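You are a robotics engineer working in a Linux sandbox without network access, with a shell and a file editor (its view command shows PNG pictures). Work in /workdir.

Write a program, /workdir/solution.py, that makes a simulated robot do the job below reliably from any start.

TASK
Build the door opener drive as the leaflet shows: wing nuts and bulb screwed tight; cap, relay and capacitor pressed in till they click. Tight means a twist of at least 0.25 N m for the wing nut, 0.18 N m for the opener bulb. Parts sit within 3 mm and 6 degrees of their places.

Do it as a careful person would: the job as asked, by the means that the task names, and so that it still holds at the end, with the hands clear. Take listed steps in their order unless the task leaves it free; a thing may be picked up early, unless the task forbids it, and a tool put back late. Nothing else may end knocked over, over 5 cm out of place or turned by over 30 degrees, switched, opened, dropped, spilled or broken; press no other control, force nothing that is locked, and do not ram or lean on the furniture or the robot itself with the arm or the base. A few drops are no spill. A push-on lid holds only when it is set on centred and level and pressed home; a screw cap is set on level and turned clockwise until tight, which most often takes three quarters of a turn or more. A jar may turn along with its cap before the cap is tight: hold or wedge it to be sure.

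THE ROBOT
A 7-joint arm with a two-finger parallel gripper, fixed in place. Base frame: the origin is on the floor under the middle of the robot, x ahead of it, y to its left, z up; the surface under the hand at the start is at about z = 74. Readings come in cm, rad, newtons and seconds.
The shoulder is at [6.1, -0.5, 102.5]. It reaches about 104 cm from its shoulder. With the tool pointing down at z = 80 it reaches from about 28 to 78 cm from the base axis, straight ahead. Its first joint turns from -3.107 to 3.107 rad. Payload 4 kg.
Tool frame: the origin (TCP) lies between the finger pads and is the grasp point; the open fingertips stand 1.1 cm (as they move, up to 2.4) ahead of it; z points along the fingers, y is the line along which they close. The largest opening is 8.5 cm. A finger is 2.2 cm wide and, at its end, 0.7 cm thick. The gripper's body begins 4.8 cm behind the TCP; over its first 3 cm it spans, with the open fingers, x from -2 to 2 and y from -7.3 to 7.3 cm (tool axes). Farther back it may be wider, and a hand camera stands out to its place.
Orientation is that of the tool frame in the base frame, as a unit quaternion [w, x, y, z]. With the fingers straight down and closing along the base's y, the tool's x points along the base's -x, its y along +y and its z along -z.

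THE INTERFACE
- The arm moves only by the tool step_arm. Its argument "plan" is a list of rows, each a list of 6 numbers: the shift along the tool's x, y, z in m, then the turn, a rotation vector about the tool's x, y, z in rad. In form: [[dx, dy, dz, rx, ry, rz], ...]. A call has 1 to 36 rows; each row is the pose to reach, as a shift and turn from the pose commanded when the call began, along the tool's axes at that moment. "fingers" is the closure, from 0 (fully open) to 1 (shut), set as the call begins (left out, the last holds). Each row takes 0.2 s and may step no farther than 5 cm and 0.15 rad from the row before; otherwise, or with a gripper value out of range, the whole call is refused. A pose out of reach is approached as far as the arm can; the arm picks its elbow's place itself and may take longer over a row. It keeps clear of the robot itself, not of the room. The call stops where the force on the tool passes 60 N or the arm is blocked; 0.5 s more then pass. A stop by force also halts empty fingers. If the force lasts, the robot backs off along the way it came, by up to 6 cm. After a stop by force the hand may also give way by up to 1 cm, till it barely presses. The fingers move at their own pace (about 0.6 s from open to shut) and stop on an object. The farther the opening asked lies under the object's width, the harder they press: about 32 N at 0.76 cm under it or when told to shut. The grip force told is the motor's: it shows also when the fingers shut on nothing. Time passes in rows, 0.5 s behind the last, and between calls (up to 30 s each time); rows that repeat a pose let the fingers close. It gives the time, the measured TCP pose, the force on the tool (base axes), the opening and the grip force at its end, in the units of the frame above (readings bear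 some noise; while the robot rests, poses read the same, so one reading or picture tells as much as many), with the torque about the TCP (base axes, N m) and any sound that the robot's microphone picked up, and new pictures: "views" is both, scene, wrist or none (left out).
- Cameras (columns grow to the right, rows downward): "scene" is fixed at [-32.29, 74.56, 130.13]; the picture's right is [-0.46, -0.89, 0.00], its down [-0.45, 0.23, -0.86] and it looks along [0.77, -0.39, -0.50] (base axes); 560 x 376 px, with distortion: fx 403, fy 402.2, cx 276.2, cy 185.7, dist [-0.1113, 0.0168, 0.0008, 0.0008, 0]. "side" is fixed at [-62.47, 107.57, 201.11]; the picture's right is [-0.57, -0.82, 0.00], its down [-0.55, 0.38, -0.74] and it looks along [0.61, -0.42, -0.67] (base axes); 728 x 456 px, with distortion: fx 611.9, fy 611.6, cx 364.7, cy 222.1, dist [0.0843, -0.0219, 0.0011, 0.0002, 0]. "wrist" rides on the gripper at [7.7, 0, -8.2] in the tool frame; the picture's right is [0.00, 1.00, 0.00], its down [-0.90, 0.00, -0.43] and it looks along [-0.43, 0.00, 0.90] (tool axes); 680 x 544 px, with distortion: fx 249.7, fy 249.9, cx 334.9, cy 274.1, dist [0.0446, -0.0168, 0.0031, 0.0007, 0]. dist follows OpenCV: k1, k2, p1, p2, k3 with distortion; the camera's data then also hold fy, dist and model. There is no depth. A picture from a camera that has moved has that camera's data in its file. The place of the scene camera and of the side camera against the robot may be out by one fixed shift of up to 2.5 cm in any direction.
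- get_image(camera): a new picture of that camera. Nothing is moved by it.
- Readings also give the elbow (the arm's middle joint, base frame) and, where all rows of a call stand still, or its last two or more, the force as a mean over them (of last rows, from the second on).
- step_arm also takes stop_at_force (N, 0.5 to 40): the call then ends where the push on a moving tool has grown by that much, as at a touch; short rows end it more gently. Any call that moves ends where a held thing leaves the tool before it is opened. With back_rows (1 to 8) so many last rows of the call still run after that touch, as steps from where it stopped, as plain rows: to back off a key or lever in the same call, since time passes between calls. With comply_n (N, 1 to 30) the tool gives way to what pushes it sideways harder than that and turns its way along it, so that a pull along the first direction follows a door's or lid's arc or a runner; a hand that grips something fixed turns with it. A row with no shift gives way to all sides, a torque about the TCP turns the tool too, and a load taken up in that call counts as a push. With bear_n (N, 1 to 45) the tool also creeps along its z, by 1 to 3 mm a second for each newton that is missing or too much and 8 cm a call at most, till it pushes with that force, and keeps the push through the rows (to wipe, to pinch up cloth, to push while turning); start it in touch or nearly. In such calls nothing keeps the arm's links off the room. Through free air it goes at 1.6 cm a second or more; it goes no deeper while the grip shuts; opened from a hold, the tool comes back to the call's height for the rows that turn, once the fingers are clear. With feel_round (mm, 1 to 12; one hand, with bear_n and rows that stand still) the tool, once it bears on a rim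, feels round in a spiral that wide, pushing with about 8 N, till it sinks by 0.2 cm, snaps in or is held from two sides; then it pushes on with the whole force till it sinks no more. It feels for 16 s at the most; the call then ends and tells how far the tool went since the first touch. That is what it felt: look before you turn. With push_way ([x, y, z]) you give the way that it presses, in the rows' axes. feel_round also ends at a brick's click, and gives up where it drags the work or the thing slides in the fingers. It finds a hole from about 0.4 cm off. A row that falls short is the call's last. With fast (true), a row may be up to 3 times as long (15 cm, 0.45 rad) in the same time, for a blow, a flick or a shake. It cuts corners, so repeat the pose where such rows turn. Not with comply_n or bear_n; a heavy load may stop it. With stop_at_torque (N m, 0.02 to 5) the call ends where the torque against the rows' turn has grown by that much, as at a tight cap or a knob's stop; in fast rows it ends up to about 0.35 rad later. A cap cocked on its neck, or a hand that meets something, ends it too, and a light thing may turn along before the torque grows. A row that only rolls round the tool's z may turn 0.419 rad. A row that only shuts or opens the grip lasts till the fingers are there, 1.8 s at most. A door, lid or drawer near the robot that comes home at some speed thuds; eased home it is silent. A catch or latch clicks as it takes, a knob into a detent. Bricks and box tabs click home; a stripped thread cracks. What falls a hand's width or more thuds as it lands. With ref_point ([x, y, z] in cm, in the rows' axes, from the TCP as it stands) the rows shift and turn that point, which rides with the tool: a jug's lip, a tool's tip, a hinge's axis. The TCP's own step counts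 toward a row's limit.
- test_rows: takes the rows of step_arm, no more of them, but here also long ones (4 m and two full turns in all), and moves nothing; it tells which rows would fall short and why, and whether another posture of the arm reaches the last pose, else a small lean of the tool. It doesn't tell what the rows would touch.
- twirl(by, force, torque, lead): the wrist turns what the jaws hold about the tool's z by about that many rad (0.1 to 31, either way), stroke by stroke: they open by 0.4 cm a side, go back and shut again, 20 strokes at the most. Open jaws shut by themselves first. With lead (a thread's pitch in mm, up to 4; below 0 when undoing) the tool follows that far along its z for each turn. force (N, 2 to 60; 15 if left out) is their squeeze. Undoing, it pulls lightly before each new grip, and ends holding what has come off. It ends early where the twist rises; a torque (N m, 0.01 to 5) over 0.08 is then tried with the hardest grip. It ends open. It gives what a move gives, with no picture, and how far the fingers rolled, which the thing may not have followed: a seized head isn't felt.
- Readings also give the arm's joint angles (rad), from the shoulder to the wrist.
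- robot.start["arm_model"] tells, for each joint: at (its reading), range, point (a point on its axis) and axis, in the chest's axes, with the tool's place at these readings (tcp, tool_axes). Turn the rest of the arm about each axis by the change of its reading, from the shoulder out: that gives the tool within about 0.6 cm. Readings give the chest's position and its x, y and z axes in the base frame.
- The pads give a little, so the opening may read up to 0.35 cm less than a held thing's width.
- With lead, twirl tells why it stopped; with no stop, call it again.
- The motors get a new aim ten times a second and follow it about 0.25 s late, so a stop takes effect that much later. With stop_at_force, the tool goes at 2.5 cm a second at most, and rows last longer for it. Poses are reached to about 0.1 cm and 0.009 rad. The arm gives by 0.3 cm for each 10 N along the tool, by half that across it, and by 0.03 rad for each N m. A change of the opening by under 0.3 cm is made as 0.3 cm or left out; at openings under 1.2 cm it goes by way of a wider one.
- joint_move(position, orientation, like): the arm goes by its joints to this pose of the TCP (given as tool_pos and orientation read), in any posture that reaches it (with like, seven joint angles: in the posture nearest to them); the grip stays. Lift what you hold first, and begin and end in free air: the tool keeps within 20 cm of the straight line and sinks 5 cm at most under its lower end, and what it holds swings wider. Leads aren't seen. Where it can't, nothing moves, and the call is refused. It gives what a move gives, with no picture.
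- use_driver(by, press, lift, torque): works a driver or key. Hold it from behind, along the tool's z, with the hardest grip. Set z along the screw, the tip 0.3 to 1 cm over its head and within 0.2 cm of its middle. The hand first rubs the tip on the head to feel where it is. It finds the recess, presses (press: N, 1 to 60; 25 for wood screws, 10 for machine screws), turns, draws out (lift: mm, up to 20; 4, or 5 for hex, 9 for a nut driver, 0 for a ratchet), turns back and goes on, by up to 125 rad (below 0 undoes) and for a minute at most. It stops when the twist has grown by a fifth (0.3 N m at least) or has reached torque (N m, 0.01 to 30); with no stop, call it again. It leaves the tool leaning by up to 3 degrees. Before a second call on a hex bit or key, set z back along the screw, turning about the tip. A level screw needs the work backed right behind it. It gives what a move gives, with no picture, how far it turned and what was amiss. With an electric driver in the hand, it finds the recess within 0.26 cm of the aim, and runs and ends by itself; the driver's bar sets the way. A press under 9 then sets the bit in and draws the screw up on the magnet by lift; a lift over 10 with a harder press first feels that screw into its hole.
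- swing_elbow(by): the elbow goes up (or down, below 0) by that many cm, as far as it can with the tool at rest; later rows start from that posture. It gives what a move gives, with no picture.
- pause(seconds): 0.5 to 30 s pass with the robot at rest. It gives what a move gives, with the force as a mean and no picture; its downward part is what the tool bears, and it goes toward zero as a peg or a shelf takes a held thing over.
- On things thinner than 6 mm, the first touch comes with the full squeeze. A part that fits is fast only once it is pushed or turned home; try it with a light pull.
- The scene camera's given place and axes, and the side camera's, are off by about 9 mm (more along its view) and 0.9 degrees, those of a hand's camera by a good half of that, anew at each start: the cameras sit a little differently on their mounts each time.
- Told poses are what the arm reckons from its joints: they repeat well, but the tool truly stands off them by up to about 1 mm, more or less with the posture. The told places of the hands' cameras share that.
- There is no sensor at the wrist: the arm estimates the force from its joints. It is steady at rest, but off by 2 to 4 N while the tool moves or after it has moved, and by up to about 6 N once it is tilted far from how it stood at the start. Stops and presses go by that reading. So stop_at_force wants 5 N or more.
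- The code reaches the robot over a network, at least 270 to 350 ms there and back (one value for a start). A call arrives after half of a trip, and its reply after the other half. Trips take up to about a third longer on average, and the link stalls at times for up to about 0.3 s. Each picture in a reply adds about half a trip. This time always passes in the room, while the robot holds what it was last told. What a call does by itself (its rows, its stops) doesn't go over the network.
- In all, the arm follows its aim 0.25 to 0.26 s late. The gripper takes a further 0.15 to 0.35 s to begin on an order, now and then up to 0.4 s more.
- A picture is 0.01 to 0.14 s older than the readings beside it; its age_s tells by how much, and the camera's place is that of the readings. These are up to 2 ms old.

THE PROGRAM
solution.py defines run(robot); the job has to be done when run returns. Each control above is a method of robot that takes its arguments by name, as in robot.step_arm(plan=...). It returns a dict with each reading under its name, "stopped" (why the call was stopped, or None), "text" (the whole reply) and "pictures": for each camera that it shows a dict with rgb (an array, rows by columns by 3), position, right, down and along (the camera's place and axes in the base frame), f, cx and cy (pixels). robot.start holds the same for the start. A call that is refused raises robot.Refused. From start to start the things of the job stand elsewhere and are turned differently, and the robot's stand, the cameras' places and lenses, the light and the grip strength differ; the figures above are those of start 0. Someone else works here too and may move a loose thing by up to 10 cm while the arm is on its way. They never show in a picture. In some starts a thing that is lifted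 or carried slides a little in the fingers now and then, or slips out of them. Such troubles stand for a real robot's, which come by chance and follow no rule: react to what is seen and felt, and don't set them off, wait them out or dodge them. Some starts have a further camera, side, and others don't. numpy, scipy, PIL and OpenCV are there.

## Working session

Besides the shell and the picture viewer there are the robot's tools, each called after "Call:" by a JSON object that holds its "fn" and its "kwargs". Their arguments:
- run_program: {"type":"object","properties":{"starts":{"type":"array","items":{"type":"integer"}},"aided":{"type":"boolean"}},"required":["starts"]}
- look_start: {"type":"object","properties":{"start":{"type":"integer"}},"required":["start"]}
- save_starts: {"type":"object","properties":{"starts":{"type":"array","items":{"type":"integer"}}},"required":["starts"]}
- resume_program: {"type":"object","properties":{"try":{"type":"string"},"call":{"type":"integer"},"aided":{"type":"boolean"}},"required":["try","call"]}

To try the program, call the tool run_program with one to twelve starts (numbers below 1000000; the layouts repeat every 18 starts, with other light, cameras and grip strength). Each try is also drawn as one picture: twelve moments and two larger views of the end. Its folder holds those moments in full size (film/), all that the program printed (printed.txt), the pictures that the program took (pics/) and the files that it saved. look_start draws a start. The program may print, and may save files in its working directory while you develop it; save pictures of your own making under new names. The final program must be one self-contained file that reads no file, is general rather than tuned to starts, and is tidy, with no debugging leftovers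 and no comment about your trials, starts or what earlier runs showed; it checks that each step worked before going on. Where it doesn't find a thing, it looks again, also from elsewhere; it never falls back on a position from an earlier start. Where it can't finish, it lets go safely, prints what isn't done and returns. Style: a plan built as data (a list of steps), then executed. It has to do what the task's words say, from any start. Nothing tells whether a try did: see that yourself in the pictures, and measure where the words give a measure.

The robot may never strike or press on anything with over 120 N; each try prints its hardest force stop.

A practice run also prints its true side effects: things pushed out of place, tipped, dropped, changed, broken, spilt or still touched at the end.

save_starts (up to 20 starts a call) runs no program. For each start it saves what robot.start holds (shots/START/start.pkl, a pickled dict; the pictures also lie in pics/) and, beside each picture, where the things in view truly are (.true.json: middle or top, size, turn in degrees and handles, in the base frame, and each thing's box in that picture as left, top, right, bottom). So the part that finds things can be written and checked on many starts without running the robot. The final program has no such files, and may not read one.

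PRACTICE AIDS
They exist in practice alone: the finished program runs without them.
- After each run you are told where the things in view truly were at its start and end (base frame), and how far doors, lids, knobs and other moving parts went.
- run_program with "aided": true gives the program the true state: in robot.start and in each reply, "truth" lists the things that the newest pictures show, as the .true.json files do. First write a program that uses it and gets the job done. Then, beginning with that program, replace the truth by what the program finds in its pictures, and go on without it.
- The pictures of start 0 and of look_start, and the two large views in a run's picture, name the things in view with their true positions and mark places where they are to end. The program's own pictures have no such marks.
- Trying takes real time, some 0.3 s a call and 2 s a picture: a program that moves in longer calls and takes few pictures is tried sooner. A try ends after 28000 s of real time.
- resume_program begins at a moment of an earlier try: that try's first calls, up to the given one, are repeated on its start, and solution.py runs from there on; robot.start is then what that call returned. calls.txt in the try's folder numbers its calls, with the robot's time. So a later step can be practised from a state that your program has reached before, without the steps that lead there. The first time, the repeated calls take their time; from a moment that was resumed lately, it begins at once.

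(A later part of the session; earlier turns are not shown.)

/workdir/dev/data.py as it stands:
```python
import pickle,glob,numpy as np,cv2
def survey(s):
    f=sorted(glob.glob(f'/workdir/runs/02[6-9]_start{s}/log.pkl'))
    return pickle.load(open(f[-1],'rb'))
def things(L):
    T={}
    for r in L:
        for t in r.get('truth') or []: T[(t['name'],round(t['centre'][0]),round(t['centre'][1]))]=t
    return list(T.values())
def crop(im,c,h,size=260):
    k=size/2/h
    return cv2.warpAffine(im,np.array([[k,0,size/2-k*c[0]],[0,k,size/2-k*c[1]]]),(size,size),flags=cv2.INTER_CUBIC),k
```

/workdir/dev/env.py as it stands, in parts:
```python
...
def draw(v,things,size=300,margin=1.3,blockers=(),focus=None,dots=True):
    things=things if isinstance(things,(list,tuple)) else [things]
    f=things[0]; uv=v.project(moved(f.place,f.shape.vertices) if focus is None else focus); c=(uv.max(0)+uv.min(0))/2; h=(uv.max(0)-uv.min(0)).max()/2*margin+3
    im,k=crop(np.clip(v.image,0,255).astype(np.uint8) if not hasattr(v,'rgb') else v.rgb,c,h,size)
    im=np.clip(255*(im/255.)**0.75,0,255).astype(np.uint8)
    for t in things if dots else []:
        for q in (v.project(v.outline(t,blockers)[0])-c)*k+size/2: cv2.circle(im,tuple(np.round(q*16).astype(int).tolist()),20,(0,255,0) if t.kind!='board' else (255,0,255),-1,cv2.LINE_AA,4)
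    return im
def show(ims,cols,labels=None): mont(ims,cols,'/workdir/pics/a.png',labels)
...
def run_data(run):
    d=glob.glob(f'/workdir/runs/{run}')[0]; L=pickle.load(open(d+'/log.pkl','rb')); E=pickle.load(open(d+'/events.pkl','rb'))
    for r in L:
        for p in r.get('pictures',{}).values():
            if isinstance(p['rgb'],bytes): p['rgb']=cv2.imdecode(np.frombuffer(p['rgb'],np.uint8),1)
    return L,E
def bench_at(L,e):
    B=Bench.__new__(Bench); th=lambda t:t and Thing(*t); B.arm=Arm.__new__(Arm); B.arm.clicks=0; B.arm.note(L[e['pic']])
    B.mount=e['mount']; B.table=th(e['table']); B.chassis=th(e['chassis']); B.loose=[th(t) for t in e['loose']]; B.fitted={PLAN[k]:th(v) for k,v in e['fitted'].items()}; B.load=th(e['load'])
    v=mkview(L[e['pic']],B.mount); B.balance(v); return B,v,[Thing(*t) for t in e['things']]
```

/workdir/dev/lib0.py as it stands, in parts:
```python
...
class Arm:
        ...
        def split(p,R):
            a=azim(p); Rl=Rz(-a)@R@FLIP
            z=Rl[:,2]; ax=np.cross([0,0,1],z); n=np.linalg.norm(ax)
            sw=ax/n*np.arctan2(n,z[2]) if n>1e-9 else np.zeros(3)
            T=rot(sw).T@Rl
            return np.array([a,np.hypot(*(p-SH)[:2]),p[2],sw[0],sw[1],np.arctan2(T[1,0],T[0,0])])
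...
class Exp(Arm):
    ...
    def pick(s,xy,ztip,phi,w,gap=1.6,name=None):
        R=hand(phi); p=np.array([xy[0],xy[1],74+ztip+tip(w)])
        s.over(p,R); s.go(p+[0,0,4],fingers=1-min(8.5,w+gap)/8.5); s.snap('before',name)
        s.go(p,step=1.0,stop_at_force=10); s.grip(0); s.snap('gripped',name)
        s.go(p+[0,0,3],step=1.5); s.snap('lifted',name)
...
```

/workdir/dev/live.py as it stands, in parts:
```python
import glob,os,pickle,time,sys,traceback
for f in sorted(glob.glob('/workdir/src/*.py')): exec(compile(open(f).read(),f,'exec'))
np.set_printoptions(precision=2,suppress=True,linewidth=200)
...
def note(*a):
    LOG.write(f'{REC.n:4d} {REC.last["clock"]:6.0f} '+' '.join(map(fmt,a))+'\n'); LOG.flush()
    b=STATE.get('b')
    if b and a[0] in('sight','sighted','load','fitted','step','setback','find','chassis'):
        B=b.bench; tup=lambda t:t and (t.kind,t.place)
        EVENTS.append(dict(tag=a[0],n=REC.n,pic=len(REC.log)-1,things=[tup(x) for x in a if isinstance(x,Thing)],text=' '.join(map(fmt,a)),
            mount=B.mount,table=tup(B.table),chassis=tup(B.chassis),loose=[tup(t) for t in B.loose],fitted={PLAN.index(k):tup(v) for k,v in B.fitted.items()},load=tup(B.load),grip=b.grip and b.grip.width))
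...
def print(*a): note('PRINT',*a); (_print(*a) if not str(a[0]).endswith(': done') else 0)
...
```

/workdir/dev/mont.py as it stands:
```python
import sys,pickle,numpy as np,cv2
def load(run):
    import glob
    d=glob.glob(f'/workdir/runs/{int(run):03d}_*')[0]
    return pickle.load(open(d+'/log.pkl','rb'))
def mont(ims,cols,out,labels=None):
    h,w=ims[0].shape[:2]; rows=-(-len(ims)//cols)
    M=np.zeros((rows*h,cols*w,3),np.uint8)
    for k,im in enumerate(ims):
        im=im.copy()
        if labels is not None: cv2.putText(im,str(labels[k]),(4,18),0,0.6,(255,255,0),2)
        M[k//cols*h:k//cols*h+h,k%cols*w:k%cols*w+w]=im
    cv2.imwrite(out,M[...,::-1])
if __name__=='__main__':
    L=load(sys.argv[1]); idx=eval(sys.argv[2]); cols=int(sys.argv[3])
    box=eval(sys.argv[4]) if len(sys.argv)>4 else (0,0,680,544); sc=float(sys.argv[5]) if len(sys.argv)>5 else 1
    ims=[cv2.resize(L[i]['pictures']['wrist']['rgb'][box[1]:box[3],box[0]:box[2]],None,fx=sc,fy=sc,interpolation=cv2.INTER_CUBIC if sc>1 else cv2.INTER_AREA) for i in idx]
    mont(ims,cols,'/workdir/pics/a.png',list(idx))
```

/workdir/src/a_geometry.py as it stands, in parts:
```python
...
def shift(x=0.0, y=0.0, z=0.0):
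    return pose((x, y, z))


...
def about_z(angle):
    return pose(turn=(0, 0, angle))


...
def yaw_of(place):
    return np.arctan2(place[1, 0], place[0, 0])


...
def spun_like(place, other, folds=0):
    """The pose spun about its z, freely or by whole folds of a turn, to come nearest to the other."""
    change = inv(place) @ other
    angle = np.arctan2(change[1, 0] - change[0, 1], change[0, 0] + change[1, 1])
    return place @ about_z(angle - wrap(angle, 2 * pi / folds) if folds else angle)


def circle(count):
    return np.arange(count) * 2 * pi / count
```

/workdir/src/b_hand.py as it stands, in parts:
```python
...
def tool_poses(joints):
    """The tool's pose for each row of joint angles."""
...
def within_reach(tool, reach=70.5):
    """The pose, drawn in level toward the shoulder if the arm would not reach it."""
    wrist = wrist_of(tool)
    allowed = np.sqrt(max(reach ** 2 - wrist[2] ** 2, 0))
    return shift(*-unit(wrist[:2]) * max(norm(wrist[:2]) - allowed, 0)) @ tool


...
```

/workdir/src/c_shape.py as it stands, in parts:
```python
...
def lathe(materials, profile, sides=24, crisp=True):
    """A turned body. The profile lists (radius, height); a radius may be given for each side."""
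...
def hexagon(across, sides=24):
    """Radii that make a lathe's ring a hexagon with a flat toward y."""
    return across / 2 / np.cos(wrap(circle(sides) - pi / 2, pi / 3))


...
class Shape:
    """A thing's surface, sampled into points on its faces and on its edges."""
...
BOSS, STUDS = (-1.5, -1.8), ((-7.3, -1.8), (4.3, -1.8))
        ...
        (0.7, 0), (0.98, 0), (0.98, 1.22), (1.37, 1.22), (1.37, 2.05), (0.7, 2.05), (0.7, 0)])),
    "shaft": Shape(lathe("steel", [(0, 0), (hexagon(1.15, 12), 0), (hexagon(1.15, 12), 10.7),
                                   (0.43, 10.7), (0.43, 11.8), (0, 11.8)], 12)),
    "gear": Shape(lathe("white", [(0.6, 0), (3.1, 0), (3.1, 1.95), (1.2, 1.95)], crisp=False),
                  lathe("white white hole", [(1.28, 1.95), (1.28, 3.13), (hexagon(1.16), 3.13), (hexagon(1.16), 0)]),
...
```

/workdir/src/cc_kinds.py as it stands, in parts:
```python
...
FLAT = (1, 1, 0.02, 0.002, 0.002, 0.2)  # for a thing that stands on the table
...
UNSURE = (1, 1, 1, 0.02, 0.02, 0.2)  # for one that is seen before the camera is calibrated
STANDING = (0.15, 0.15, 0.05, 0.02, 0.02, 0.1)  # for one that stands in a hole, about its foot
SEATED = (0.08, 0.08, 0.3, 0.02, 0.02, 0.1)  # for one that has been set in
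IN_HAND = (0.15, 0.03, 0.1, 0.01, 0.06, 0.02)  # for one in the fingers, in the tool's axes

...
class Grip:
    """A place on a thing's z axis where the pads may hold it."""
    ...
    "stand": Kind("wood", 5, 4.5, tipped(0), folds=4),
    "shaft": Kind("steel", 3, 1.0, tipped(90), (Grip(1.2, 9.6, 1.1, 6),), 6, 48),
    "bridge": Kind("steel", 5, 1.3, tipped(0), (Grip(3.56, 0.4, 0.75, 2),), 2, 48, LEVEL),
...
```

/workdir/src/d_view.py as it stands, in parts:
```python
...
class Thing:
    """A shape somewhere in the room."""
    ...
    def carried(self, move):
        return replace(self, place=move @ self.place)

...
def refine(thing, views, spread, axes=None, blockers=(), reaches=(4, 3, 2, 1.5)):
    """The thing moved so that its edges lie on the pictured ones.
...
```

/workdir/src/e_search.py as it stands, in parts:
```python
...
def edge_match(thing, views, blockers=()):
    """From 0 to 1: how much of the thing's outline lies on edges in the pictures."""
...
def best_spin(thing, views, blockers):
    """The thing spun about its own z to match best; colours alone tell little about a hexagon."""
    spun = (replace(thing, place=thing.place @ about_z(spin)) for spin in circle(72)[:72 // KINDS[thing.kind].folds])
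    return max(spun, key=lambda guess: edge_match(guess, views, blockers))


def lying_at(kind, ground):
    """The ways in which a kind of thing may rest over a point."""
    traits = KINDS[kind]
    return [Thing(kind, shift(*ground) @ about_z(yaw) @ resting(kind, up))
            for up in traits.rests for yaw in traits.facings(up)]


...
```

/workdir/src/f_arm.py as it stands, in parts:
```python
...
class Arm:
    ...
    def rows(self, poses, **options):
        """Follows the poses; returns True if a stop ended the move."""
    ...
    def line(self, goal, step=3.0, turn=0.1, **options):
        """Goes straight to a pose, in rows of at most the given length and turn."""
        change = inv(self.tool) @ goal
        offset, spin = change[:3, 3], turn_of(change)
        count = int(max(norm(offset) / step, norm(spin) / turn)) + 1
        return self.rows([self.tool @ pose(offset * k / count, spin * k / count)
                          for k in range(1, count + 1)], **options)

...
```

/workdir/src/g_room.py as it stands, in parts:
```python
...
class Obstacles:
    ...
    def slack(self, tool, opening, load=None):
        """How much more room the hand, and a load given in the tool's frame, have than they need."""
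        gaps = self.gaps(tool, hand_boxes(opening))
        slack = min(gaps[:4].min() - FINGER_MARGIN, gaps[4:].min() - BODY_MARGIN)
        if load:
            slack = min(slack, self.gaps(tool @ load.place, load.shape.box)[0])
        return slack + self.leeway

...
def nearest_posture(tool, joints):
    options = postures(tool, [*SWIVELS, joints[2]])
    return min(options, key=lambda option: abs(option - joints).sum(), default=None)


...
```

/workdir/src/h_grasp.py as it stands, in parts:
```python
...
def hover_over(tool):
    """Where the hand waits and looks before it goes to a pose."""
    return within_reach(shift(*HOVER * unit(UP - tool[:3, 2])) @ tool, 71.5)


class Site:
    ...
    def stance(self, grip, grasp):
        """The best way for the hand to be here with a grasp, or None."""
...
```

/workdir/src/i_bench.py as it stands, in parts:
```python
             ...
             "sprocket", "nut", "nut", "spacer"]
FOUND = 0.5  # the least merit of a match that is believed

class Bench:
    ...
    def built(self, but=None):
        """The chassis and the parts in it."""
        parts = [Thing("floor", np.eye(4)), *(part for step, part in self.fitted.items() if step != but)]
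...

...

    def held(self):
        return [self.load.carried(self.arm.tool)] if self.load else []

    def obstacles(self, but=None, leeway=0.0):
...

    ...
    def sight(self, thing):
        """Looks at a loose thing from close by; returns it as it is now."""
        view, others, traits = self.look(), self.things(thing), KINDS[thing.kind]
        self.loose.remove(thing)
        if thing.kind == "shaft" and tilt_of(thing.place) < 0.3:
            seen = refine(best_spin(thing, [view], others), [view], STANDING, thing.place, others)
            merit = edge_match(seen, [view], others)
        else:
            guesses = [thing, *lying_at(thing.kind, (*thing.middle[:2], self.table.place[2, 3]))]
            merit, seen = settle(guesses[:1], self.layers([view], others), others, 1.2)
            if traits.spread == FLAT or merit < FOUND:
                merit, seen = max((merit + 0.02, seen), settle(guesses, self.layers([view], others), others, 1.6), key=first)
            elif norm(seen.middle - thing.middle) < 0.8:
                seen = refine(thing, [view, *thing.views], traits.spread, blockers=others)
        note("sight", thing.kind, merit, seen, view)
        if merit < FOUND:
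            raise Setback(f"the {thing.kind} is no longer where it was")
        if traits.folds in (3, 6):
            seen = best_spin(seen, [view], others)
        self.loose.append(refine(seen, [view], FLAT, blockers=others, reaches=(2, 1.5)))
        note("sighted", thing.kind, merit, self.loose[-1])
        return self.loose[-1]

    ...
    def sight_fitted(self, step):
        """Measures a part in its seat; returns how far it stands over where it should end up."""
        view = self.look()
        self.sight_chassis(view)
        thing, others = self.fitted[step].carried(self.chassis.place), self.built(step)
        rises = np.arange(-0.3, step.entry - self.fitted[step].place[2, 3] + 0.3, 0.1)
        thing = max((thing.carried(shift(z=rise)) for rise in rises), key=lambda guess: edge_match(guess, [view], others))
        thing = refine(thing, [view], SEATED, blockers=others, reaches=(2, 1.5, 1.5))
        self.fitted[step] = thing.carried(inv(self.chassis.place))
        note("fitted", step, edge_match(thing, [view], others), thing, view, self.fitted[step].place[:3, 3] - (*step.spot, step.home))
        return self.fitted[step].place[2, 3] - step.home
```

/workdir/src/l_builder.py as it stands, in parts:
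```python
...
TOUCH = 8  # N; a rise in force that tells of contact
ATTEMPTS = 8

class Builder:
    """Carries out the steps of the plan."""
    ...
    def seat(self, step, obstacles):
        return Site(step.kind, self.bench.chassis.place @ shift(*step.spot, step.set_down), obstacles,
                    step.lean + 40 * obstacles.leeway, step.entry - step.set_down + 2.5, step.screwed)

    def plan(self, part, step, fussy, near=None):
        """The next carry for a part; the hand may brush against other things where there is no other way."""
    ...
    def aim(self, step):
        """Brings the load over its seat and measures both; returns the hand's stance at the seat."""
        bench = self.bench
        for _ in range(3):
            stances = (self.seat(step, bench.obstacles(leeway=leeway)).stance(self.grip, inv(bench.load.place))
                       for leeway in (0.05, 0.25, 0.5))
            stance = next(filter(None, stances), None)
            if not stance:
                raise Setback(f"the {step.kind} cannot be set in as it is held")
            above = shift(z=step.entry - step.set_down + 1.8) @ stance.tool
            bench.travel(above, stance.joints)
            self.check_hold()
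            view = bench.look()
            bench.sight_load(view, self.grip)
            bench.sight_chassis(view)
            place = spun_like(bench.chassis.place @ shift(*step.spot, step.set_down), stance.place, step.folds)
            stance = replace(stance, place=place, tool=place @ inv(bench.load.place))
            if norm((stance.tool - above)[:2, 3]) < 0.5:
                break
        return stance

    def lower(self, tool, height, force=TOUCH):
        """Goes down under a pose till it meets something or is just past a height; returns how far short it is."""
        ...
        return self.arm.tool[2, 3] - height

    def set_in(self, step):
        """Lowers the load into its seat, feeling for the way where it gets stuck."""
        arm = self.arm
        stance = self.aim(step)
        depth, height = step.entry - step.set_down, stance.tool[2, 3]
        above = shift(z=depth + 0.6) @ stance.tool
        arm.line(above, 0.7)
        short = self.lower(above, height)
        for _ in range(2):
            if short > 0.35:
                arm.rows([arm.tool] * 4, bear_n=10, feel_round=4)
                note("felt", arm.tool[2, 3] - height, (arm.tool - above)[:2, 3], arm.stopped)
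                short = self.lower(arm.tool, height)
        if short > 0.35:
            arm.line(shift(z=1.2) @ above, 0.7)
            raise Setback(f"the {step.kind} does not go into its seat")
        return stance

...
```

```bash
cd /workdir; python - <<'E'
def sub(p,*pairs):
    p='/workdir/src/'+p; s=open(p).read()
    for a,b in zip(pairs[::2],pairs[1::2]):
        assert a in s,(p,a); s=s.replace(a,b)
    open(p,'w').write(s)
open('/workdir/dev/sub.py','w').write('''def sub(p,*pairs):
    import glob
    p=glob.glob('/workdir/src/'+p+'*')[0]; s=open(p).read()
    for a,b in zip(pairs[::2],pairs[1::2]):
        assert a in s,(p,a); s=s.replace(a,b)
    open(p,'w').write(s)
def between_(p,a,b,new):
    import glob
    p=glob.glob('/workdir/src/'+p+'*')[0]; s=open(p).read(); i=s.index(a); j=s.index(b,i) if b else len(s)
    open(p,'w').write(s[:i]+new+s[j:])
''')
sub('c_shape.py','''    "shaft": Shape(lathe("steel", [(0, 0), (hexagon(1.15, 12), 0), (hexagon(1.15, 12), 10.7),
                                   (0.43, 10.7), (0.43, 11.8), (0, 11.8)], 12)),
''','''    "shaft": Shape(lathe("steel", [(0, 0), (hexagon(1.1, 12), 0), (hexagon(1.1, 12), 10.6), (0, 10.6)], 12), TIP),
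    "shoulder": Shape(lathe("steel", [(hexagon(1.1, 12), 10.55), (hexagon(1.1, 12), 10.6), (0, 10.6)], 12),
                      replace(TIP, crisp=False), spacing=0.1),
''','TEETH = ','TIP = lathe("steel", [(0.42, 10.6), (0.42, 11.78), (0.32, 11.9), (0, 11.9)], 12)\nTEETH = ')
sub('e_search.py','def lying_at','''def shaft_as_seen(shaft, view, blockers):
    """The upright shaft with its lean fitted to the view, and its spin told by the rim of its hexagon."""
    shaft, spins = refine(shaft, [view], STANDING, shaft.place, blockers), circle(12) / 6
    rims = (refine(Thing("shoulder", shaft.place @ about_z(spin)), [view], (0.1, 0.1, 0.02, 0, 0, 0), reaches=(3, 2, 1.5))
            for spin in spins)
    matches = np.array([edge_match(rim, [view]) for rim in rims])
    return replace(shaft, place=shaft.place @ about_z(np.angle(matches @ np.exp(6j * spins)) / 6))


def lying_at''')
sub('i_bench.py','''            seen = refine(best_spin(thing, [view], others), [view], STANDING, thing.place, others)
''','''            seen = shaft_as_seen(thing, view, others)
''','''        if traits.folds in (3, 6):
            seen = best_spin(seen, [view], others)
        self.loose.append(refine(seen, [view], FLAT, blockers=others, reaches=(2, 1.5)))
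''','''        if thing.kind in KEYED:
            seen = best_spin(seen, [view], others)
        self.loose.append(seen if thing.kind == "shaft" else refine(seen, [view], FLAT, blockers=others, reaches=(2, 1.5)))
''','FOUND = 0.5 ','KEYED = ("gear", "sprocket")  # these sit on the shaft\'s hexagon\nFOUND = 0.5 ',
'''        rises = np.arange(-0.3, step.entry - self.fitted[step].place[2, 3] + 0.3, 0.1)
        thing = max((thing.carried(shift(z=rise)) for rise in rises), key=lambda guess: edge_match(guess, [view], others))
''','''        for earlier, part in self.fitted.items():
            if part.kind == "shaft" and step.spot == BOSS and step.kind != "cap":
                shaft = shaft_as_seen(part.carried(self.chassis.place), view, self.built(earlier))
                self.fitted[earlier] = shaft.carried(inv(self.chassis.place))
                note("shaft", shaft)
        if step.kind == "shaft":
            return
''')
sub('cc_kinds.py','SEATED = (0.08, 0.08, 0.3,','SEATED = (0.05, 0.05, 0.1,','0.01, 0.06, 0.02)','0.01, 0.03, 0.02)','Grip(1.2, 9.6, 1.1, 6)','Grip(1.14, 9.6, 1.1, 6)','STANDING = (0.15, 0.15, 0.05, 0.02, 0.02, 0.1)','STANDING = (0.15, 0.15, 0.05, 0.02, 0.02, 0)')
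sub('i_bench.py','''    def held(self):''','''    def seat(self, step):
        """The pose to which the hand has to bring a step's part."""
        shafts = [part for part in self.fitted.values() if part.kind == "shaft" and step.kind in KEYED]
        return self.chassis.place @ shift(*step.spot, step.set_down) @ about_z(sum(yaw_of(shaft.place) for shaft in shafts))

    def held(self):''')
sub('l_builder.py','''self.bench.chassis.place @ shift(*step.spot, step.set_down), obstacles,
                    step.lean''','''self.bench.seat(step), obstacles,
                    step.lean''','spun_like(bench.chassis.place @ shift(*step.spot, step.set_down), stance','spun_like(bench.seat(step), stance',
'''        for _ in range(2):
            if short > 0.35:
                arm.rows([arm.tool] * 4, bear_n=10, feel_round=4)
                note("felt", arm.tool[2, 3] - height, (arm.tool - above)[:2, 3], arm.stopped)
                short = self.lower(arm.tool, height)
        if short > 0.35:
''','''        for twist in (0, 0.2, -0.2, 0.45) if step.kind in KEYED else (0, 0):
            if short > STUCK and twist:
                axis = stance.place @ about_z(twist) @ inv(stance.place)
                anew = shift(z=short - depth) @ axis @ above
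                arm.line(anew, 0.4)
                short = self.lower(anew, height)
            if short > STUCK:
                arm.rows([arm.tool] * 4, bear_n=10, feel_round=4)
                note("felt", arm.tool[2, 3] - height, (arm.tool - above)[:2, 3], arm.stopped)
                short = self.lower(arm.tool, height)
        if short > STUCK:
''','ATTEMPTS = 8','STUCK = 0.4  # how far short of its seat a part has to stop to count as stuck\nATTEMPTS = 8')
E
sed -i "s/if isinstance(x,str): return x\[:150\] if not x.startswith((.*/if isinstance(x,str): return x[:150] if not ('as was asked' in x or 'amount asked' in x) else 'STOP'/" dev/live.py
cat > dev/brief.sh <<'E'
#!/bin/bash
# compact view of a run's log
grep -v -e " snug" -e " stroke" -e " sighted" -e ": done" -e " find " /workdir/runs/$1/log.txt | sed 's/\[ */[/g; s/  */ /g; s/^ //' | cut -c1-${2:-170}
E
chmod +x dev/brief.sh
```

```text
(no output)
```

Call:
{"fn": "run_program", "kwargs": {"starts": [0,1,2], "aided": true}}

```text
start 0: the program ran to its end; ended at 958 s after 417 calls; force stops 0; side effects: none; picture: runs/029_start0/film.png
truly, at the start (base frame, cm): flanged bearing middle [27.2, 35.0, 75.0], turned 139.0 degrees; flanged bearing middle [30.5, 53.8, 75.0], turned -141.0 degrees; drive shaft middle [34.3, 62.6, 80.4], turned -45.0 degrees; nylon gear middle [22.2, 48.1, 75.6], turned -57.0 degrees; shaft spacer middle [25.9, 56.7, 74.6], turned -46.0 degrees; bearing bridge middle [20.8, 66.8, 75.3], turned 45.0 degrees; chain sprocket middle [86.0, 23.8, 74.8], turned 173.0 degrees; control board middle [76.5, 38.7, 74.8], turned 48.0 degrees; wing nut middle [73.8, 9.5, 75.0], turned -16.0 degrees; wing nut middle [62.0, 6.1, 75.0], turned -3.0 degrees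; shaft cap middle [56.1, 14.5, 74.8], turned 127.0 degrees; motor capacitor middle [38.2, 22.2, 75.7], turned 173.0 degrees; motor relay middle [52.5, 6.6, 75.5], turned 165.0 degrees; opener bulb middle [46.3, 15.0, 75.9], turned -107.0 degrees; opener chassis middle [44.5, 37.5, 78.6], turned -45.0 degrees
truly, at the end (base frame, cm): flanged bearing middle [42.2, 37.3, 75.8], turned -3.0 degrees; flanged bearing middle [42.3, 37.3, 82.4], turned 21.0 degrees; drive shaft middle [42.3, 37.3, 80.4], turned -44.0 degrees; nylon gear middle [42.3, 37.3, 78.5], turned 136.0 degrees; shaft spacer middle [42.3, 37.4, 80.7], turned 100.0 degrees; bearing bridge middle [42.2, 37.3, 82.2], turned -45.0 degrees; chain sprocket middle [42.3, 37.3, 84.3], turned -168.0 degrees; control board middle [49.2, 42.2, 77.9], turned -44.0 degrees; wing nut middle [46.3, 33.2, 83.6], turned 37.0 degrees; wing nut middle [38.1, 41.4, 83.6], turned 77.0 degrees; shaft cap middle [42.3, 37.3, 86.0], turned 26.0 degrees; motor capacitor middle [38.2, 22.2, 75.7], turned 173.0 degrees; motor relay middle [52.5, 6.6, 75.5], turned 165.0 degrees; opener bulb middle [56.1, 32.4, 79.4], turned 111.0 degrees; opener chassis middle [44.6, 37.5, 78.6], turned -45.0 degrees; leaflet middle [59.6, 65.1, 87.3], turned -61.0 degrees
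capacitor: there is no clear way
capacitor: there is no clear way
capacitor: there is no clear way
capacitor: there is no clear way
capacitor: there is no clear way
capacitor: there is no clear way
capacitor: there is no clear way
capacitor: there is no clear way
Stopped, since the capacitor could not be fitted. Not done: capacitor, relay.
calls 415 pics 50 clock 958.3 real 519

start 1: the program ran to its end; ended at 1140 s after 478 calls; force stops 0; side effects: none; picture: runs/029_start1/film.png
truly, at the start (base frame, cm): flanged bearing middle [74.4, 5.6, 75.0], turned 109.0 degrees; flanged bearing middle [66.1, 1.9, 75.0], turned 13.0 degrees; drive shaft middle [80.3, -16.6, 80.4], turned -135.0 degrees; nylon gear middle [52.6, -4.1, 75.6], turned -117.0 degrees; shaft spacer middle [67.4, -7.1, 74.6], turned 91.0 degrees; bearing bridge middle [84.5, -3.2, 75.3], turned -45.0 degrees; chain sprocket middle [25.5, -34.4, 74.8], turned 76.0 degrees; control board middle [33.8, -55.2, 75.1], turned -59.0 degrees; wing nut middle [20.3, -55.0, 75.0], turned -113.0 degrees; wing nut middle [47.8, -56.8, 75.0], turned -123.0 degrees; shaft cap middle [38.0, -22.0, 74.8], turned -101.0 degrees; motor capacitor middle [22.8, -61.5, 75.7], turned -123.0 degrees; motor relay middle [40.1, -64.5, 75.5], turned 94.0 degrees; opener bulb middle [35.1, -41.3, 75.9], turned -155.0 degrees
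truly, at the end (base frame, cm): flanged bearing middle [54.9, -24.6, 82.4], turned -121.0 degrees; flanged bearing middle [54.9, -24.6, 75.8], turned -171.0 degrees; drive shaft middle [54.9, -24.6, 80.4], turned -130.0 degrees; nylon gear middle [54.9, -24.6, 78.5], turned -128.0 degrees; shaft spacer middle [54.9, -24.6, 80.7], turned -134.0 degrees; bearing bridge middle [54.9, -24.5, 82.2], turned -136.0 degrees; chain sprocket middle [55.0, -24.6, 84.3], turned -74.0 degrees; control board middle [59.8, -31.5, 77.9], turned -135.0 degrees; wing nut middle [59.0, -20.4, 83.6], turned 88.0 degrees; wing nut middle [50.8, -28.6, 83.6], turned -95.0 degrees; shaft cap middle [55.0, -24.6, 86.0], turned 89.0 degrees; motor capacitor middle [43.3, -31.2, 77.5], turned -148.0 degrees; motor relay middle [59.7, -14.1, 76.5], turned 134.0 degrees; opener bulb middle [49.9, -38.4, 79.4], turned 20.0 degrees; opener chassis middle [55.1, -26.9, 78.6], turned -135.0 degrees; leaflet middle [78.6, -45.5, 87.3], turned -147.0 degrees
board: the board has slipped out of the fingers
calls 475 pics 65 clock 1139.4 real 627

start 2: the program ran to its end; ended at 1105 s after 390 calls; force stops 0; side effects: none; picture: runs/029_start2/film.png
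truly, at the start (base frame, cm): flanged bearing middle [67.5, -3.0, 75.0], turned 120.0 degrees; flanged bearing middle [41.7, -11.2, 75.0], turned -161.0 degrees; drive shaft middle [73.2, -16.6, 80.4], turned -135.0 degrees; nylon gear middle [68.9, 9.0, 75.6], turned -48.0 degrees; shaft spacer middle [49.2, -4.0, 74.6], turned -37.0 degrees; bearing bridge middle [77.4, -3.2, 75.3], turned -45.0 degrees; chain sprocket middle [40.0, -73.5, 74.8], turned 39.0 degrees; control board middle [36.7, -54.6, 75.8], turned -143.0 degrees; wing nut middle [28.7, -26.7, 75.0], turned 18.0 degrees; wing nut middle [48.4, -46.9, 75.0], turned -137.0 degrees; shaft cap middle [33.7, -46.6, 74.8], turned 94.0 degrees; motor capacitor middle [23.0, -38.1, 75.7], turned -166.0 degrees; motor relay middle [7.9, -55.4, 75.5], turned -89.0 degrees; opener bulb middle [11.1, -35.6, 75.9], turned 149.0 degrees; opener chassis middle [48.1, -26.9, 78.6], turned -135.0 degrees
truly, at the end (base frame, cm): flanged bearing middle [48.0, -24.6, 82.4], turned -45.0 degrees; flanged bearing middle [47.9, -24.5, 75.8], turned 88.0 degrees; drive shaft middle [48.0, -24.6, 80.4], turned -100.0 degrees; nylon gear middle [47.9, -24.6, 78.5], turned 132.0 degrees; shaft spacer middle [47.9, -24.6, 80.7], turned 162.0 degrees; bearing bridge middle [47.9, -24.6, 82.2], turned -135.0 degrees; chain sprocket middle [48.0, -24.6, 84.3], turned -97.0 degrees; control board middle [52.8, -31.5, 77.9], turned -135.0 degrees; wing nut middle [52.0, -20.4, 83.6], turned 87.0 degrees; wing nut middle [43.8, -28.6, 83.6], turned 47.0 degrees; shaft cap middle [48.0, -24.6, 86.0], turned 156.0 degrees; motor capacitor middle [23.0, -38.1, 75.7], turned -166.0 degrees; motor relay middle [7.9, -55.4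, 75.5], turned -89.0 degrees; opener bulb middle [46.6, -37.2, 76.6], turned -9.0 degrees; leaflet middle [61.7, -55.4, 87.3], turned -131.0 degrees; opener chassis middle [48.1, -26.9, 78.6], turned -135.0 degrees
bulb: the fingers closed to 0.00 cm instead of 4.50 cm
bulb: there is no way to grasp the bulb
bulb: there is no way to grasp the bulb
bulb: there is no way to grasp the bulb
bulb: there is no way to grasp the bulb
bulb: there is no way to grasp the bulb
bulb: there is no way to grasp the bulb
bulb: there is no way to grasp the bulb
Stopped, since the bulb could not be fitted. Not done: bulb, capacitor, relay.
calls 390 pics 51 clock 1104.6 real 1004
```

```bash
cd /workdir; ls runs | tail -3; for r in runs/029*; do echo $r; grep -e PRINT -e ">>" -e felt -e REFUSED $r/log.txt | grep -v ": done" | cut -c1-170; done
```

```text
029_start0
029_start1
029_start2
runs/029_start0
 304    703   >> heard: snap
 317    728 REFUSED joint_move it found no way there; nothing moved
 317    728 REFUSED joint_move it found no way there; nothing moved
 392    920 PRINT capacitor: there is no clear way
 395    926 PRINT capacitor: there is no clear way
 398    930 PRINT capacitor: there is no clear way
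 401    935 PRINT capacitor: there is no clear way
 404    940 PRINT capacitor: there is no clear way
 407    945 PRINT capacitor: there is no clear way
 410    950 PRINT capacitor: there is no clear way
 413    955 PRINT capacitor: there is no clear way
 415    958 PRINT Stopped, since the capacitor could not be fitted. Not done: capacitor, relay.
runs/029_start1
 282    681   >> heard: snap
 295    707   >> stopped in row 1: the held thing left the tool; the commanded pose is now the measured one
 297    717 PRINT board: the board has slipped out of the fingers
 362    887 REFUSED joint_move it found no way there; nothing moved
 362    887 REFUSED joint_move it found no way there; nothing moved
 363    891 REFUSED joint_move it found no way there; nothing moved
 371    911   >> stopped in row 4: it sank and bears again, or is held from two sides; the commanded pose is now the measured one
 371    911 felt 0.15 [-0.38  0.11] stopped in row 4: it sank and bears again, or is held from two sides; the commanded pose is now the measured one
 454   1093   >> heard: snap
 472   1134   >> heard: snap
runs/029_start2
  85    226 felt -0.84 [-0.2  -0.23] None
 303    724   >> stopped in row 4: it sank and bears again, or is held from two sides; the commanded pose is now the measured one
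 303    724 felt -0.28 [-0.17 -0.1 ] stopped in row 4: it sank and bears again, or is held from two sides; the commanded pose is now the measured one
 322    757   >> heard: snap
 360    848 felt -1.47 [1.75 3.44] None
 368    862 PRINT bulb: the fingers closed to 0.00 cm instead of 4.50 cm
 376    876 PRINT bulb: there is no way to grasp the bulb
 378    909 PRINT bulb: there is no way to grasp the bulb
 380    942 PRINT bulb: there is no way to grasp the bulb
 382    974 PRINT bulb: there is no way to grasp the bulb
 384   1007 PRINT bulb: there is no way to grasp the bulb
 386   1040 PRINT bulb: there is no way to grasp the bulb
 388   1072 PRINT bulb: there is no way to grasp the bulb
 390   1105 PRINT Stopped, since the bulb could not be fitted. Not done: bulb, capacitor, relay.
```

```bash
cd /workdir; dev/brief.sh 029_start0 | sed -n '/step capac/,$p' | head -5; echo; dev/brief.sh 029_start1 | sed -n '/step board/,/step capac/p'; echo; dev/brief.sh 029_start2 | sed -n '/step gear/,/step spacer/p;/step sprock/,/step cap/p;/step board/,/no way to/p'
```

```text
391 918 step capacitor
392 920 PRINT capacitor: there is no clear way
392 920 setback 0
395 926 PRINT capacitor: there is no clear way
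395 926 setback 1

285 686 step board
289 695 sight board 0.87 <[33.7 -55.22 74.98] tilt94.9 yaw-59 err[-0.1 -0.02 -0.12] t95 y-59.0> pic42
289 695 carry w6.97 5>8 c1.2 open8.5/8.5 seat=False
293 704 width 7.01 6.97 0.04
295 707 >> stopped in row 1: the held thing left the tool; the commanded pose is now the measured one
297 717 PRINT board: the board has slipped out of the fingers
297 717 setback 0
324 776 sight board 0.88 <[32.63 -54.05 74.91] tilt100.9 yaw-72 err[-0.07 -0.05 -0.09] t101 y-72.0> pic50
324 776 carry w6.05 3>5 c1.3 open8.1/8.1 seat=False
328 785 width 6.00 6.05 0.08
339 828 sight board 0.88 <[74.55 17.42 74.73] tilt95.2 yaw-135 err[-0.05 -0.08 -0.07] t95 y-135.0> pic51
339 828 carry w6.05 88>7 c8.3 open8.1/8.1 seat=True
343 836 width 6.00 6.05 0.11
347 851 load 0.81 <[59.87 -31.34 83.29] tilt0.6 yaw-135 err[-0.13 -0.04 -0.01] t0 y-135.0> pic52 [0.03 0.01 0.07] [0.3 -0.1 0.2]
347 851 chassis 0.74 [0.03 -0.02] 0.02
349 858 lowered -0.02 None [-1.2 0.5 5.7] 1
352 862 chassis 0.75 [0.01 0.01] -0.03
352 862 fitted board 0.69 <[59.75 -31.56 77.91] tilt0.8 yaw-135 err[-0.15 -0.06 0.01] t1 y-135.0> pic53 [-0.01 0.03 0.01]
352 862 step bulb
356 875 sight bulb 0.86 <[35. -41.24 75.87] tilt80.0 yaw165 err[-0.1 0.06 -0.03] t80 y-155.0> pic54
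356 875 carry w4.5 42>37 c4.9 open6.5/6.5 seat=True
360 884 width 4.51 4.50 0.08
362 887 REFUSED joint_move it found no way there; nothing moved
362 887 REFUSED joint_move it found no way there; nothing moved
363 891 REFUSED joint_move it found no way there; nothing moved
368 904 load 0.43 <[49.93 -38.44 83.38] tilt1.2 yaw-150 err[-0.17 0.06 0.08] t4 y20.0> pic55 [-0.07 0.04 -0.06] [0.1 1.1 0.1]
368 904 chassis 0.64 [0.01 0.05] -0.09
370 908 lowered 0.61 STOP [0.7 2.5 4.9] 1
371 911 >> stopped in row 4: it sank and bears again, or is held from two sides; the commanded pose is now the measured one
371 911 felt 0.15 [-0.38 0.11] stopped in row 4: it sank and bears again, or is held from two sides; the commanded pose is now the measured one
372 913 lowered 0.04 None [4.1 -1. 8.2] 1
375 918 chassis 0.67 [-0.01 -0.05] -0.28
375 918 fitted bulb 0.73 <[49.84 -38.42 80.54] tilt0.4 yaw-149 err[-0.06 -0.02 0.04] t0 y21.0> pic56 [-0.02 -0.01 1.14]
381 929 width 4.56 4.50 0.06
423 1009 chassis 0.70 [0.03 -0.06] 0.13
423 1009 fitted bulb 0.77 <[49.8 -38.38 79.49] tilt0.3 yaw11 err[-0.1 0.02 0.09] t0 y20.0> pic57 [0. -0.03 0.09]
423 1009 step capacitor

66 166 step gear
70 179 sight gear 0.84 <[68.93 9. 75.35] tilt0.0 yaw12 err[0.03 0. -0.25] t0 y-48.0> pic17
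74 189 sight gear 0.83 <[68.82 8.97 75.35] tilt0.0 yaw10 err[-0.08 -0.03 -0.25] t0 y-48.0> pic18
74 189 carry w2.58 0>0 c0.1 open4.6/4.6 seat=True
78 196 width 2.59 2.58 0.06
82 209 load 0.34 <[47.92 -24.54 89.73] tilt0.7 yaw2 err[0.12 -0.04 -0.07] t0 y119.0> pic19 [-0.04 -0.02 -0.04] [-0.1 -1. 0. ]
82 209 chassis 0.72 [-0.02 -0.01] -0.03
84 214 lowered 7.01 STOP [1.9 -0.9 1.7] 0
85 226 felt -0.84 [-0.2 -0.23] None
86 227 lowered -0.52 None [1.3 -2. -1.4] 0
89 232 chassis 0.72 [0.01 0.01] 0.01
89 232 shaft <[47.91 -24.49 80.38] tilt0.3 yaw-179 err[0.11 0.01 0.08] t0 y-121.0>
89 232 fitted gear 0.49 <[47.91 -24.56 78.42] tilt0.4 yaw-0 err[0.01 -0.06 -0.08] t0 y119.0> pic20 [0.02 0.01 -0.02]
89 232 step spacer
273 629 step sprocket
277 650 sight sprocket 0.71 <[39.9 -73.37 74.87] tilt0.0 yaw80 err[-0.1 0.13 0.07] t0 y39.0> pic36
277 650 carry w2.4 22>22 c3.9 open4.4/4.4 seat=False
281 659 width 2.32 2.40 0.05
292 686 sight sprocket 0.57 <[18.92 -50.35 74.72] tilt0.0 yaw60 err[0.12 -0.05 -0.08] t0 y179.0> pic37
292 686 carry w2.4 0>0 c0.1 open4.4/4.4 seat=True
296 694 width 2.40 2.40 0.07
300 701 load 0.41 <[47.78 -24.59 88.95] tilt0.6 yaw179 err[0.08 0.11 -0.05] t0 y-98.0> pic38 [-0.04 0.01 -0.02] [0.3 -0.5 -2. ]
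300 701 chassis 0.76 [-0.02 -0.03] 0.02
302 706 lowered 1.26 STOP [0.5 -0.6 1.2] 0
303 724 >> stopped in row 4: it sank and bears again, or is held from two sides; the commanded pose is now the measured one
303 724 felt -0.28 [-0.17 -0.1 ] stopped in row 4: it sank and bears again, or is held from two sides; the commanded pose is now the measured one
304 725 lowered -0.28 None [1.1 -0.3 0.6] 0
307 729 chassis 0.76 [-0.01 0.02] 0.02
307 729 shaft <[47.92 -24.56 80.4 ] tilt0.6 yaw-155 err[0.02 0.04 -0. ] t1 y-101.0>
307 729 fitted sprocket 0.41 <[47.9 -24.58 84.41] tilt0.3 yaw-178 err[0.1 0.12 0.11] t0 y-97.0> pic39 [0.03 0. 0.13]
307 729 step cap
325 762 step board
329 772 sight board 0.81 <[36.72 -54.64 75.71] tilt61.8 yaw-143 err[0.02 -0.04 -0.09] t62 y-143.0> pic43
329 772 carry w6.05 47>15 c4.3 open8.1/8.1 seat=True
333 780 width 5.99 6.05 0.21
338 792 load 0.75 <[52.93 -31.6 83.29] tilt0.3 yaw-135 err[-0.07 -0. -0.01] t0 y-135.0> pic44 [0.12 -0. 0.09] [-0. 0.3 0.2]
338 792 chassis 0.68 [0.01 -0.03] -0.04
340 799 lowered -0.08 None [-0.1 -0.4 3.9] 1
343 803 chassis 0.70 [0.03 0. ] 0.04
343 803 fitted board 0.69 <[52.81 -31.55 77.92] tilt0.5 yaw-135 err[0.01 -0.05 0.02] t0 y-135.0> pic45 [-0. 0.03 -0.02]
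343 803 step bulb
348 813 sight bulb 0.77 <[11.27 -35.86 75.88] tilt80.0 yaw116 err[0.17 -0.26 -0.02] t80 y149.0> pic46
348 813 carry w4.5 42>38 c4.8 open6.5/6.5 seat=True
352 821 width 4.48 4.50 0.06
357 835 load 0.60 <[42.94 -38.56 83.36] tilt0.2 yaw-105 err[0.34 -0.16 0.06] t9 y-118.0> pic47 [-0.09 0.02 -0.11] [0. -0.2 -0.1]
357 835 chassis 0.75 [-0.02 0.03] -0.03
359 839 lowered 0.99 STOP [1.6 -1.3 1.7] 1
360 848 felt -1.47 [1.75 3.44] None
361 850 lowered -0.53 None [2.4 -1.6 -0.2] 1
364 854 chassis 0.71 [-0. 0.] -0.01
364 854 fitted bulb 0.14 <[43.03 -38.45 80.57] tilt0.5 yaw-103 err[-3.57 -1.25 3.97] t89 y-9.0> pic48 [0. -0.01 1.13]
368 862 width 0.00 4.50 0.03
368 862 PRINT bulb: the fingers closed to 0.00 cm instead of 4.50 cm
368 862 setback 0
376 876 PRINT bulb: there is no way to grasp the bulb
```

```bash
cd /workdir; cat > /tmp/v.py <<'E'
exec(open('/workdir/dev/env.py').read())
ims=[];lab=[]; size=int(sys.argv[1]); margin=float(sys.argv[2]); cols=int(sys.argv[3])
for arg in sys.argv[4:]:
    run,pics=arg.split(':'); L,E=run_data(run)
    for p in map(int,pics.split(',')):
        es=[e for e in E if e['pic']==p and e['things'] and e['tag'] in('sight','load','fitted','find')]
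        if not es: ims.append(cv2.resize(L[p]['pictures']['wrist']['rgb'][:,68:612],(size,size),interpolation=cv2.INTER_AREA)); lab.append(p); continue
        B,v,T=bench_at(L,es[-1]); ims.append(draw(v,T[0],size,margin)); lab.append(p)
show(ims,cols,lab)
E
python /tmp/v.py 400 1.7 3 029_start2:46,47,48 029_start1:54,55 028_start5:47; grep -e " find " runs/029_start1/log.txt | tail -3 | cut -c1-150;  grep -e " find " runs/029_start2/log.txt | tail -2 | cut -c1-150; grep -e stroke -e snug runs/029_start1/log.txt | tail -22 | cut -c1-80
```

```text
  30     68 find spacer 0.71 <[67.47 -7.07 74.39] tilt0.0 yaw-7 err[ 0.07  0.03 -0.21] t0 y91.0>
 305    737 find board 0.15 <[ 27.18 -54.14  75.6 ] tilt62.4 yaw-29 err[-5.52 -0.14  0.6 ] t101 y-72.0>
 320    767 find board 0.89 <[ 32.63 -54.06  74.89] tilt101.0 yaw-73 err[-0.07 -0.06 -0.11] t101 y-72.0>
  30     71 find spacer 0.65 <[49.21 -3.89 74.37] tilt0.0 yaw11 err[ 0.01  0.11 -0.23] t0 y-37.0>
 376    876 find bulb 0.57 <[ 46.79 -73.02  76.07] tilt80.0 yaw43 err[  0.19 -35.82  -0.53] t89 y-9.0>
 390    954 stroke 3.14 0.06 -0.04 None 4.56 [1.7 4.  1.8] 83.02
 394    964 stroke 3.14 0.06 0.07 None 4.56 [0.9 3.2 2.7] 82.90
 398    976 stroke 3.14 -0.18 0.21 STOP 4.56 [0.1 2.3 1. ] 82.68
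 399    977 snug 0.36 4.56
 400    978 snug 0.36 4.56
 401    979 snug 0.29 4.56
 402    980 snug 0.35 4.56
 403    981 snug 0.37 4.56
 404    982 snug 0.36 4.56
 405    983 snug 0.37 4.56
 406    984 snug 0.35 4.56
 407    985 snug 0.38 4.56
 408    986 snug 0.36 4.56
 409    987 snug 0.39 4.56
 410    988 snug 0.41 4.56
 414    998 stroke 3.07 0.02 -0.16 STOP 4.48 [0.2 0.6 2.1] 82.57
 415    999 snug 0.38 4.48
 416   1000 snug 0.37 4.48
 417   1001 snug 0.40 4.48
 418   1002 snug 0.38 4.48
 419   1003 snug 0.35 4.48
 420   1004 snug 1.07 4.45
```

View /workdir/pics/a.png

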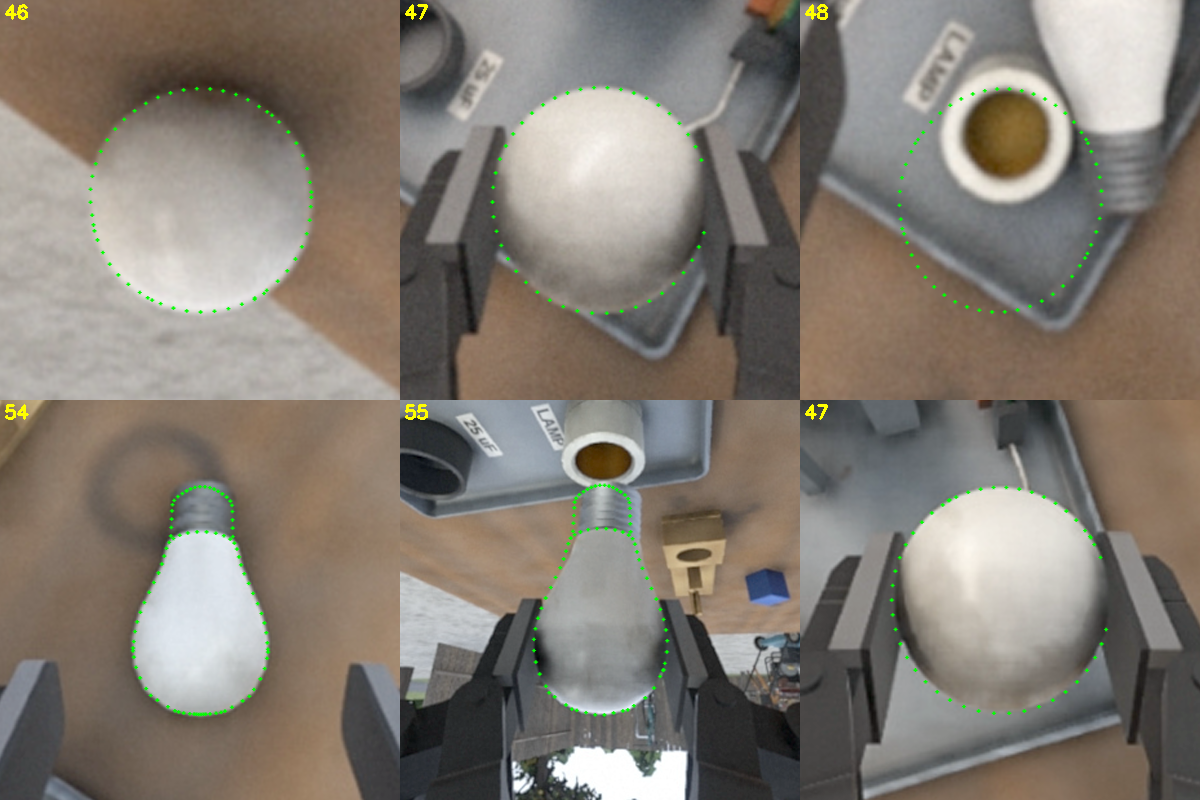

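```bash
cd /workdir; cat > /tmp/r.py <<'E'
exec(open('/workdir/dev/env.py').read())
L,E=run_data('029_start0'); e=[e for e in E if e['tag']=='step'][-1]
B,v,T=bench_at(L,e); b=Builder.__new__(Builder); b.bench=B; b.arm=B.arm
st=PLAN[12]; part=[t for t in B.loose if t.kind=='capacitor'][0]
c=b.plan(part,st,True); goal=hover_over(c.pick.tool); print(c.cost,c.pick.tool,c.pick.joints,B.arm.joints,B.arm.tool[:3,3])
ob=B.obstacles(); print('slack goal',ob.slack(goal,c.pick.opening), 'start',ob.slack(B.arm.tool,c.pick.opening))
for r in (0,3,6,10,15,22):
    o=within_reach(shift(z=r)@goal); q=nearest_posture(o,c.pick.joints); print(r,None if q is None else q.round(2),ob.slack(o,c.pick.opening))
    if q is not None:
        P=tool_poses(B.arm.joints+(q-B.arm.joints)*np.linspace(0,1,12)[:,None]); print('   ',np.round([ob.slack(p,c.pick.opening) for p in P],1),P[:,2,3].round())
E
python /tmp/r.py; python /tmp/v.py 420 1.7 3 029_start1:42,43,44
```

```text
6.640914111481225 [[ 0.497 -0.119  0.86  35.619]
 [-0.059 -0.993 -0.103 22.499]
 [ 0.866 -0.    -0.5   76.228]
 [ 0.     0.     0.     1.   ]] [ 1.454  1.123  0.     2.413 -1.355 -1.09  -0.448] [ 0.97   0.922  0.899  1.182 -0.705  1.335 -1.717] [56.01 32.31 89.02]
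slack goal 0.08901672646795261 start 3.55
0 [ 1.58  0.92  0.    2.46 -1.56 -1.03 -0.28] 0.08901672646795261
    [ 3.6  2.4 -0.4 -0.4 -1.7 -3.5 -5.  -6.  -5.6 -3.6  0.2  0.1] [90. 86. 82. 79. 77. 74. 72. 72. 72. 74. 77. 82.]
3 [ 1.58  0.81  0.    2.47 -1.61 -1.03 -0.17] 0.08901672646795261
    [ 3.6  2.9 -0.4 -0.6 -0.7 -2.5 -3.  -2.9 -2.5 -0.6  1.7  0.1] [90. 86. 84. 81. 79. 77. 75. 75. 75. 77. 80. 85.]
6 [ 1.58  0.7   0.    2.47 -1.68 -1.04 -0.04] 0.08901672646795261
    [ 3.6  3.5  0.5 -0.4 -0.1 -2.1 -2.8 -1.4 -1.4  1.9  3.6  0.1] [90. 87. 85. 83. 81. 80. 79. 78. 79. 80. 83. 88.]
10 [ 1.58  0.55  0.    2.46 -1.77 -1.07  0.15] 0.08901672646795261
    [ 3.6  3.6  2.2  1.8  2.7  1.  -0.9 -1.1 -0.3  1.   3.6  0.1] [90. 88. 87. 86. 85. 84. 84. 83. 84. 85. 88. 92.]
15 [ 1.58  0.37  0.    2.42 -1.88 -1.13  0.39] 0.08901672646795261
    [3.6 3.6 3.6 3.6 3.6 3.6 3.6 3.2 2.4 3.6 3.6 0.1] [90. 89. 89. 90. 90. 91. 91. 91. 91. 92. 94. 97.]
22 [ 1.58  0.16  0.    2.32 -2.   -1.24  0.71] 0.08901672646795261
    [3.6 3.6 3.6 3.6 3.6 3.6 3.6 3.6 3.6 3.6 3.6 0.1] [ 90.  90.  92.  95.  97.  99. 101. 101. 101. 101. 102. 104.]
```

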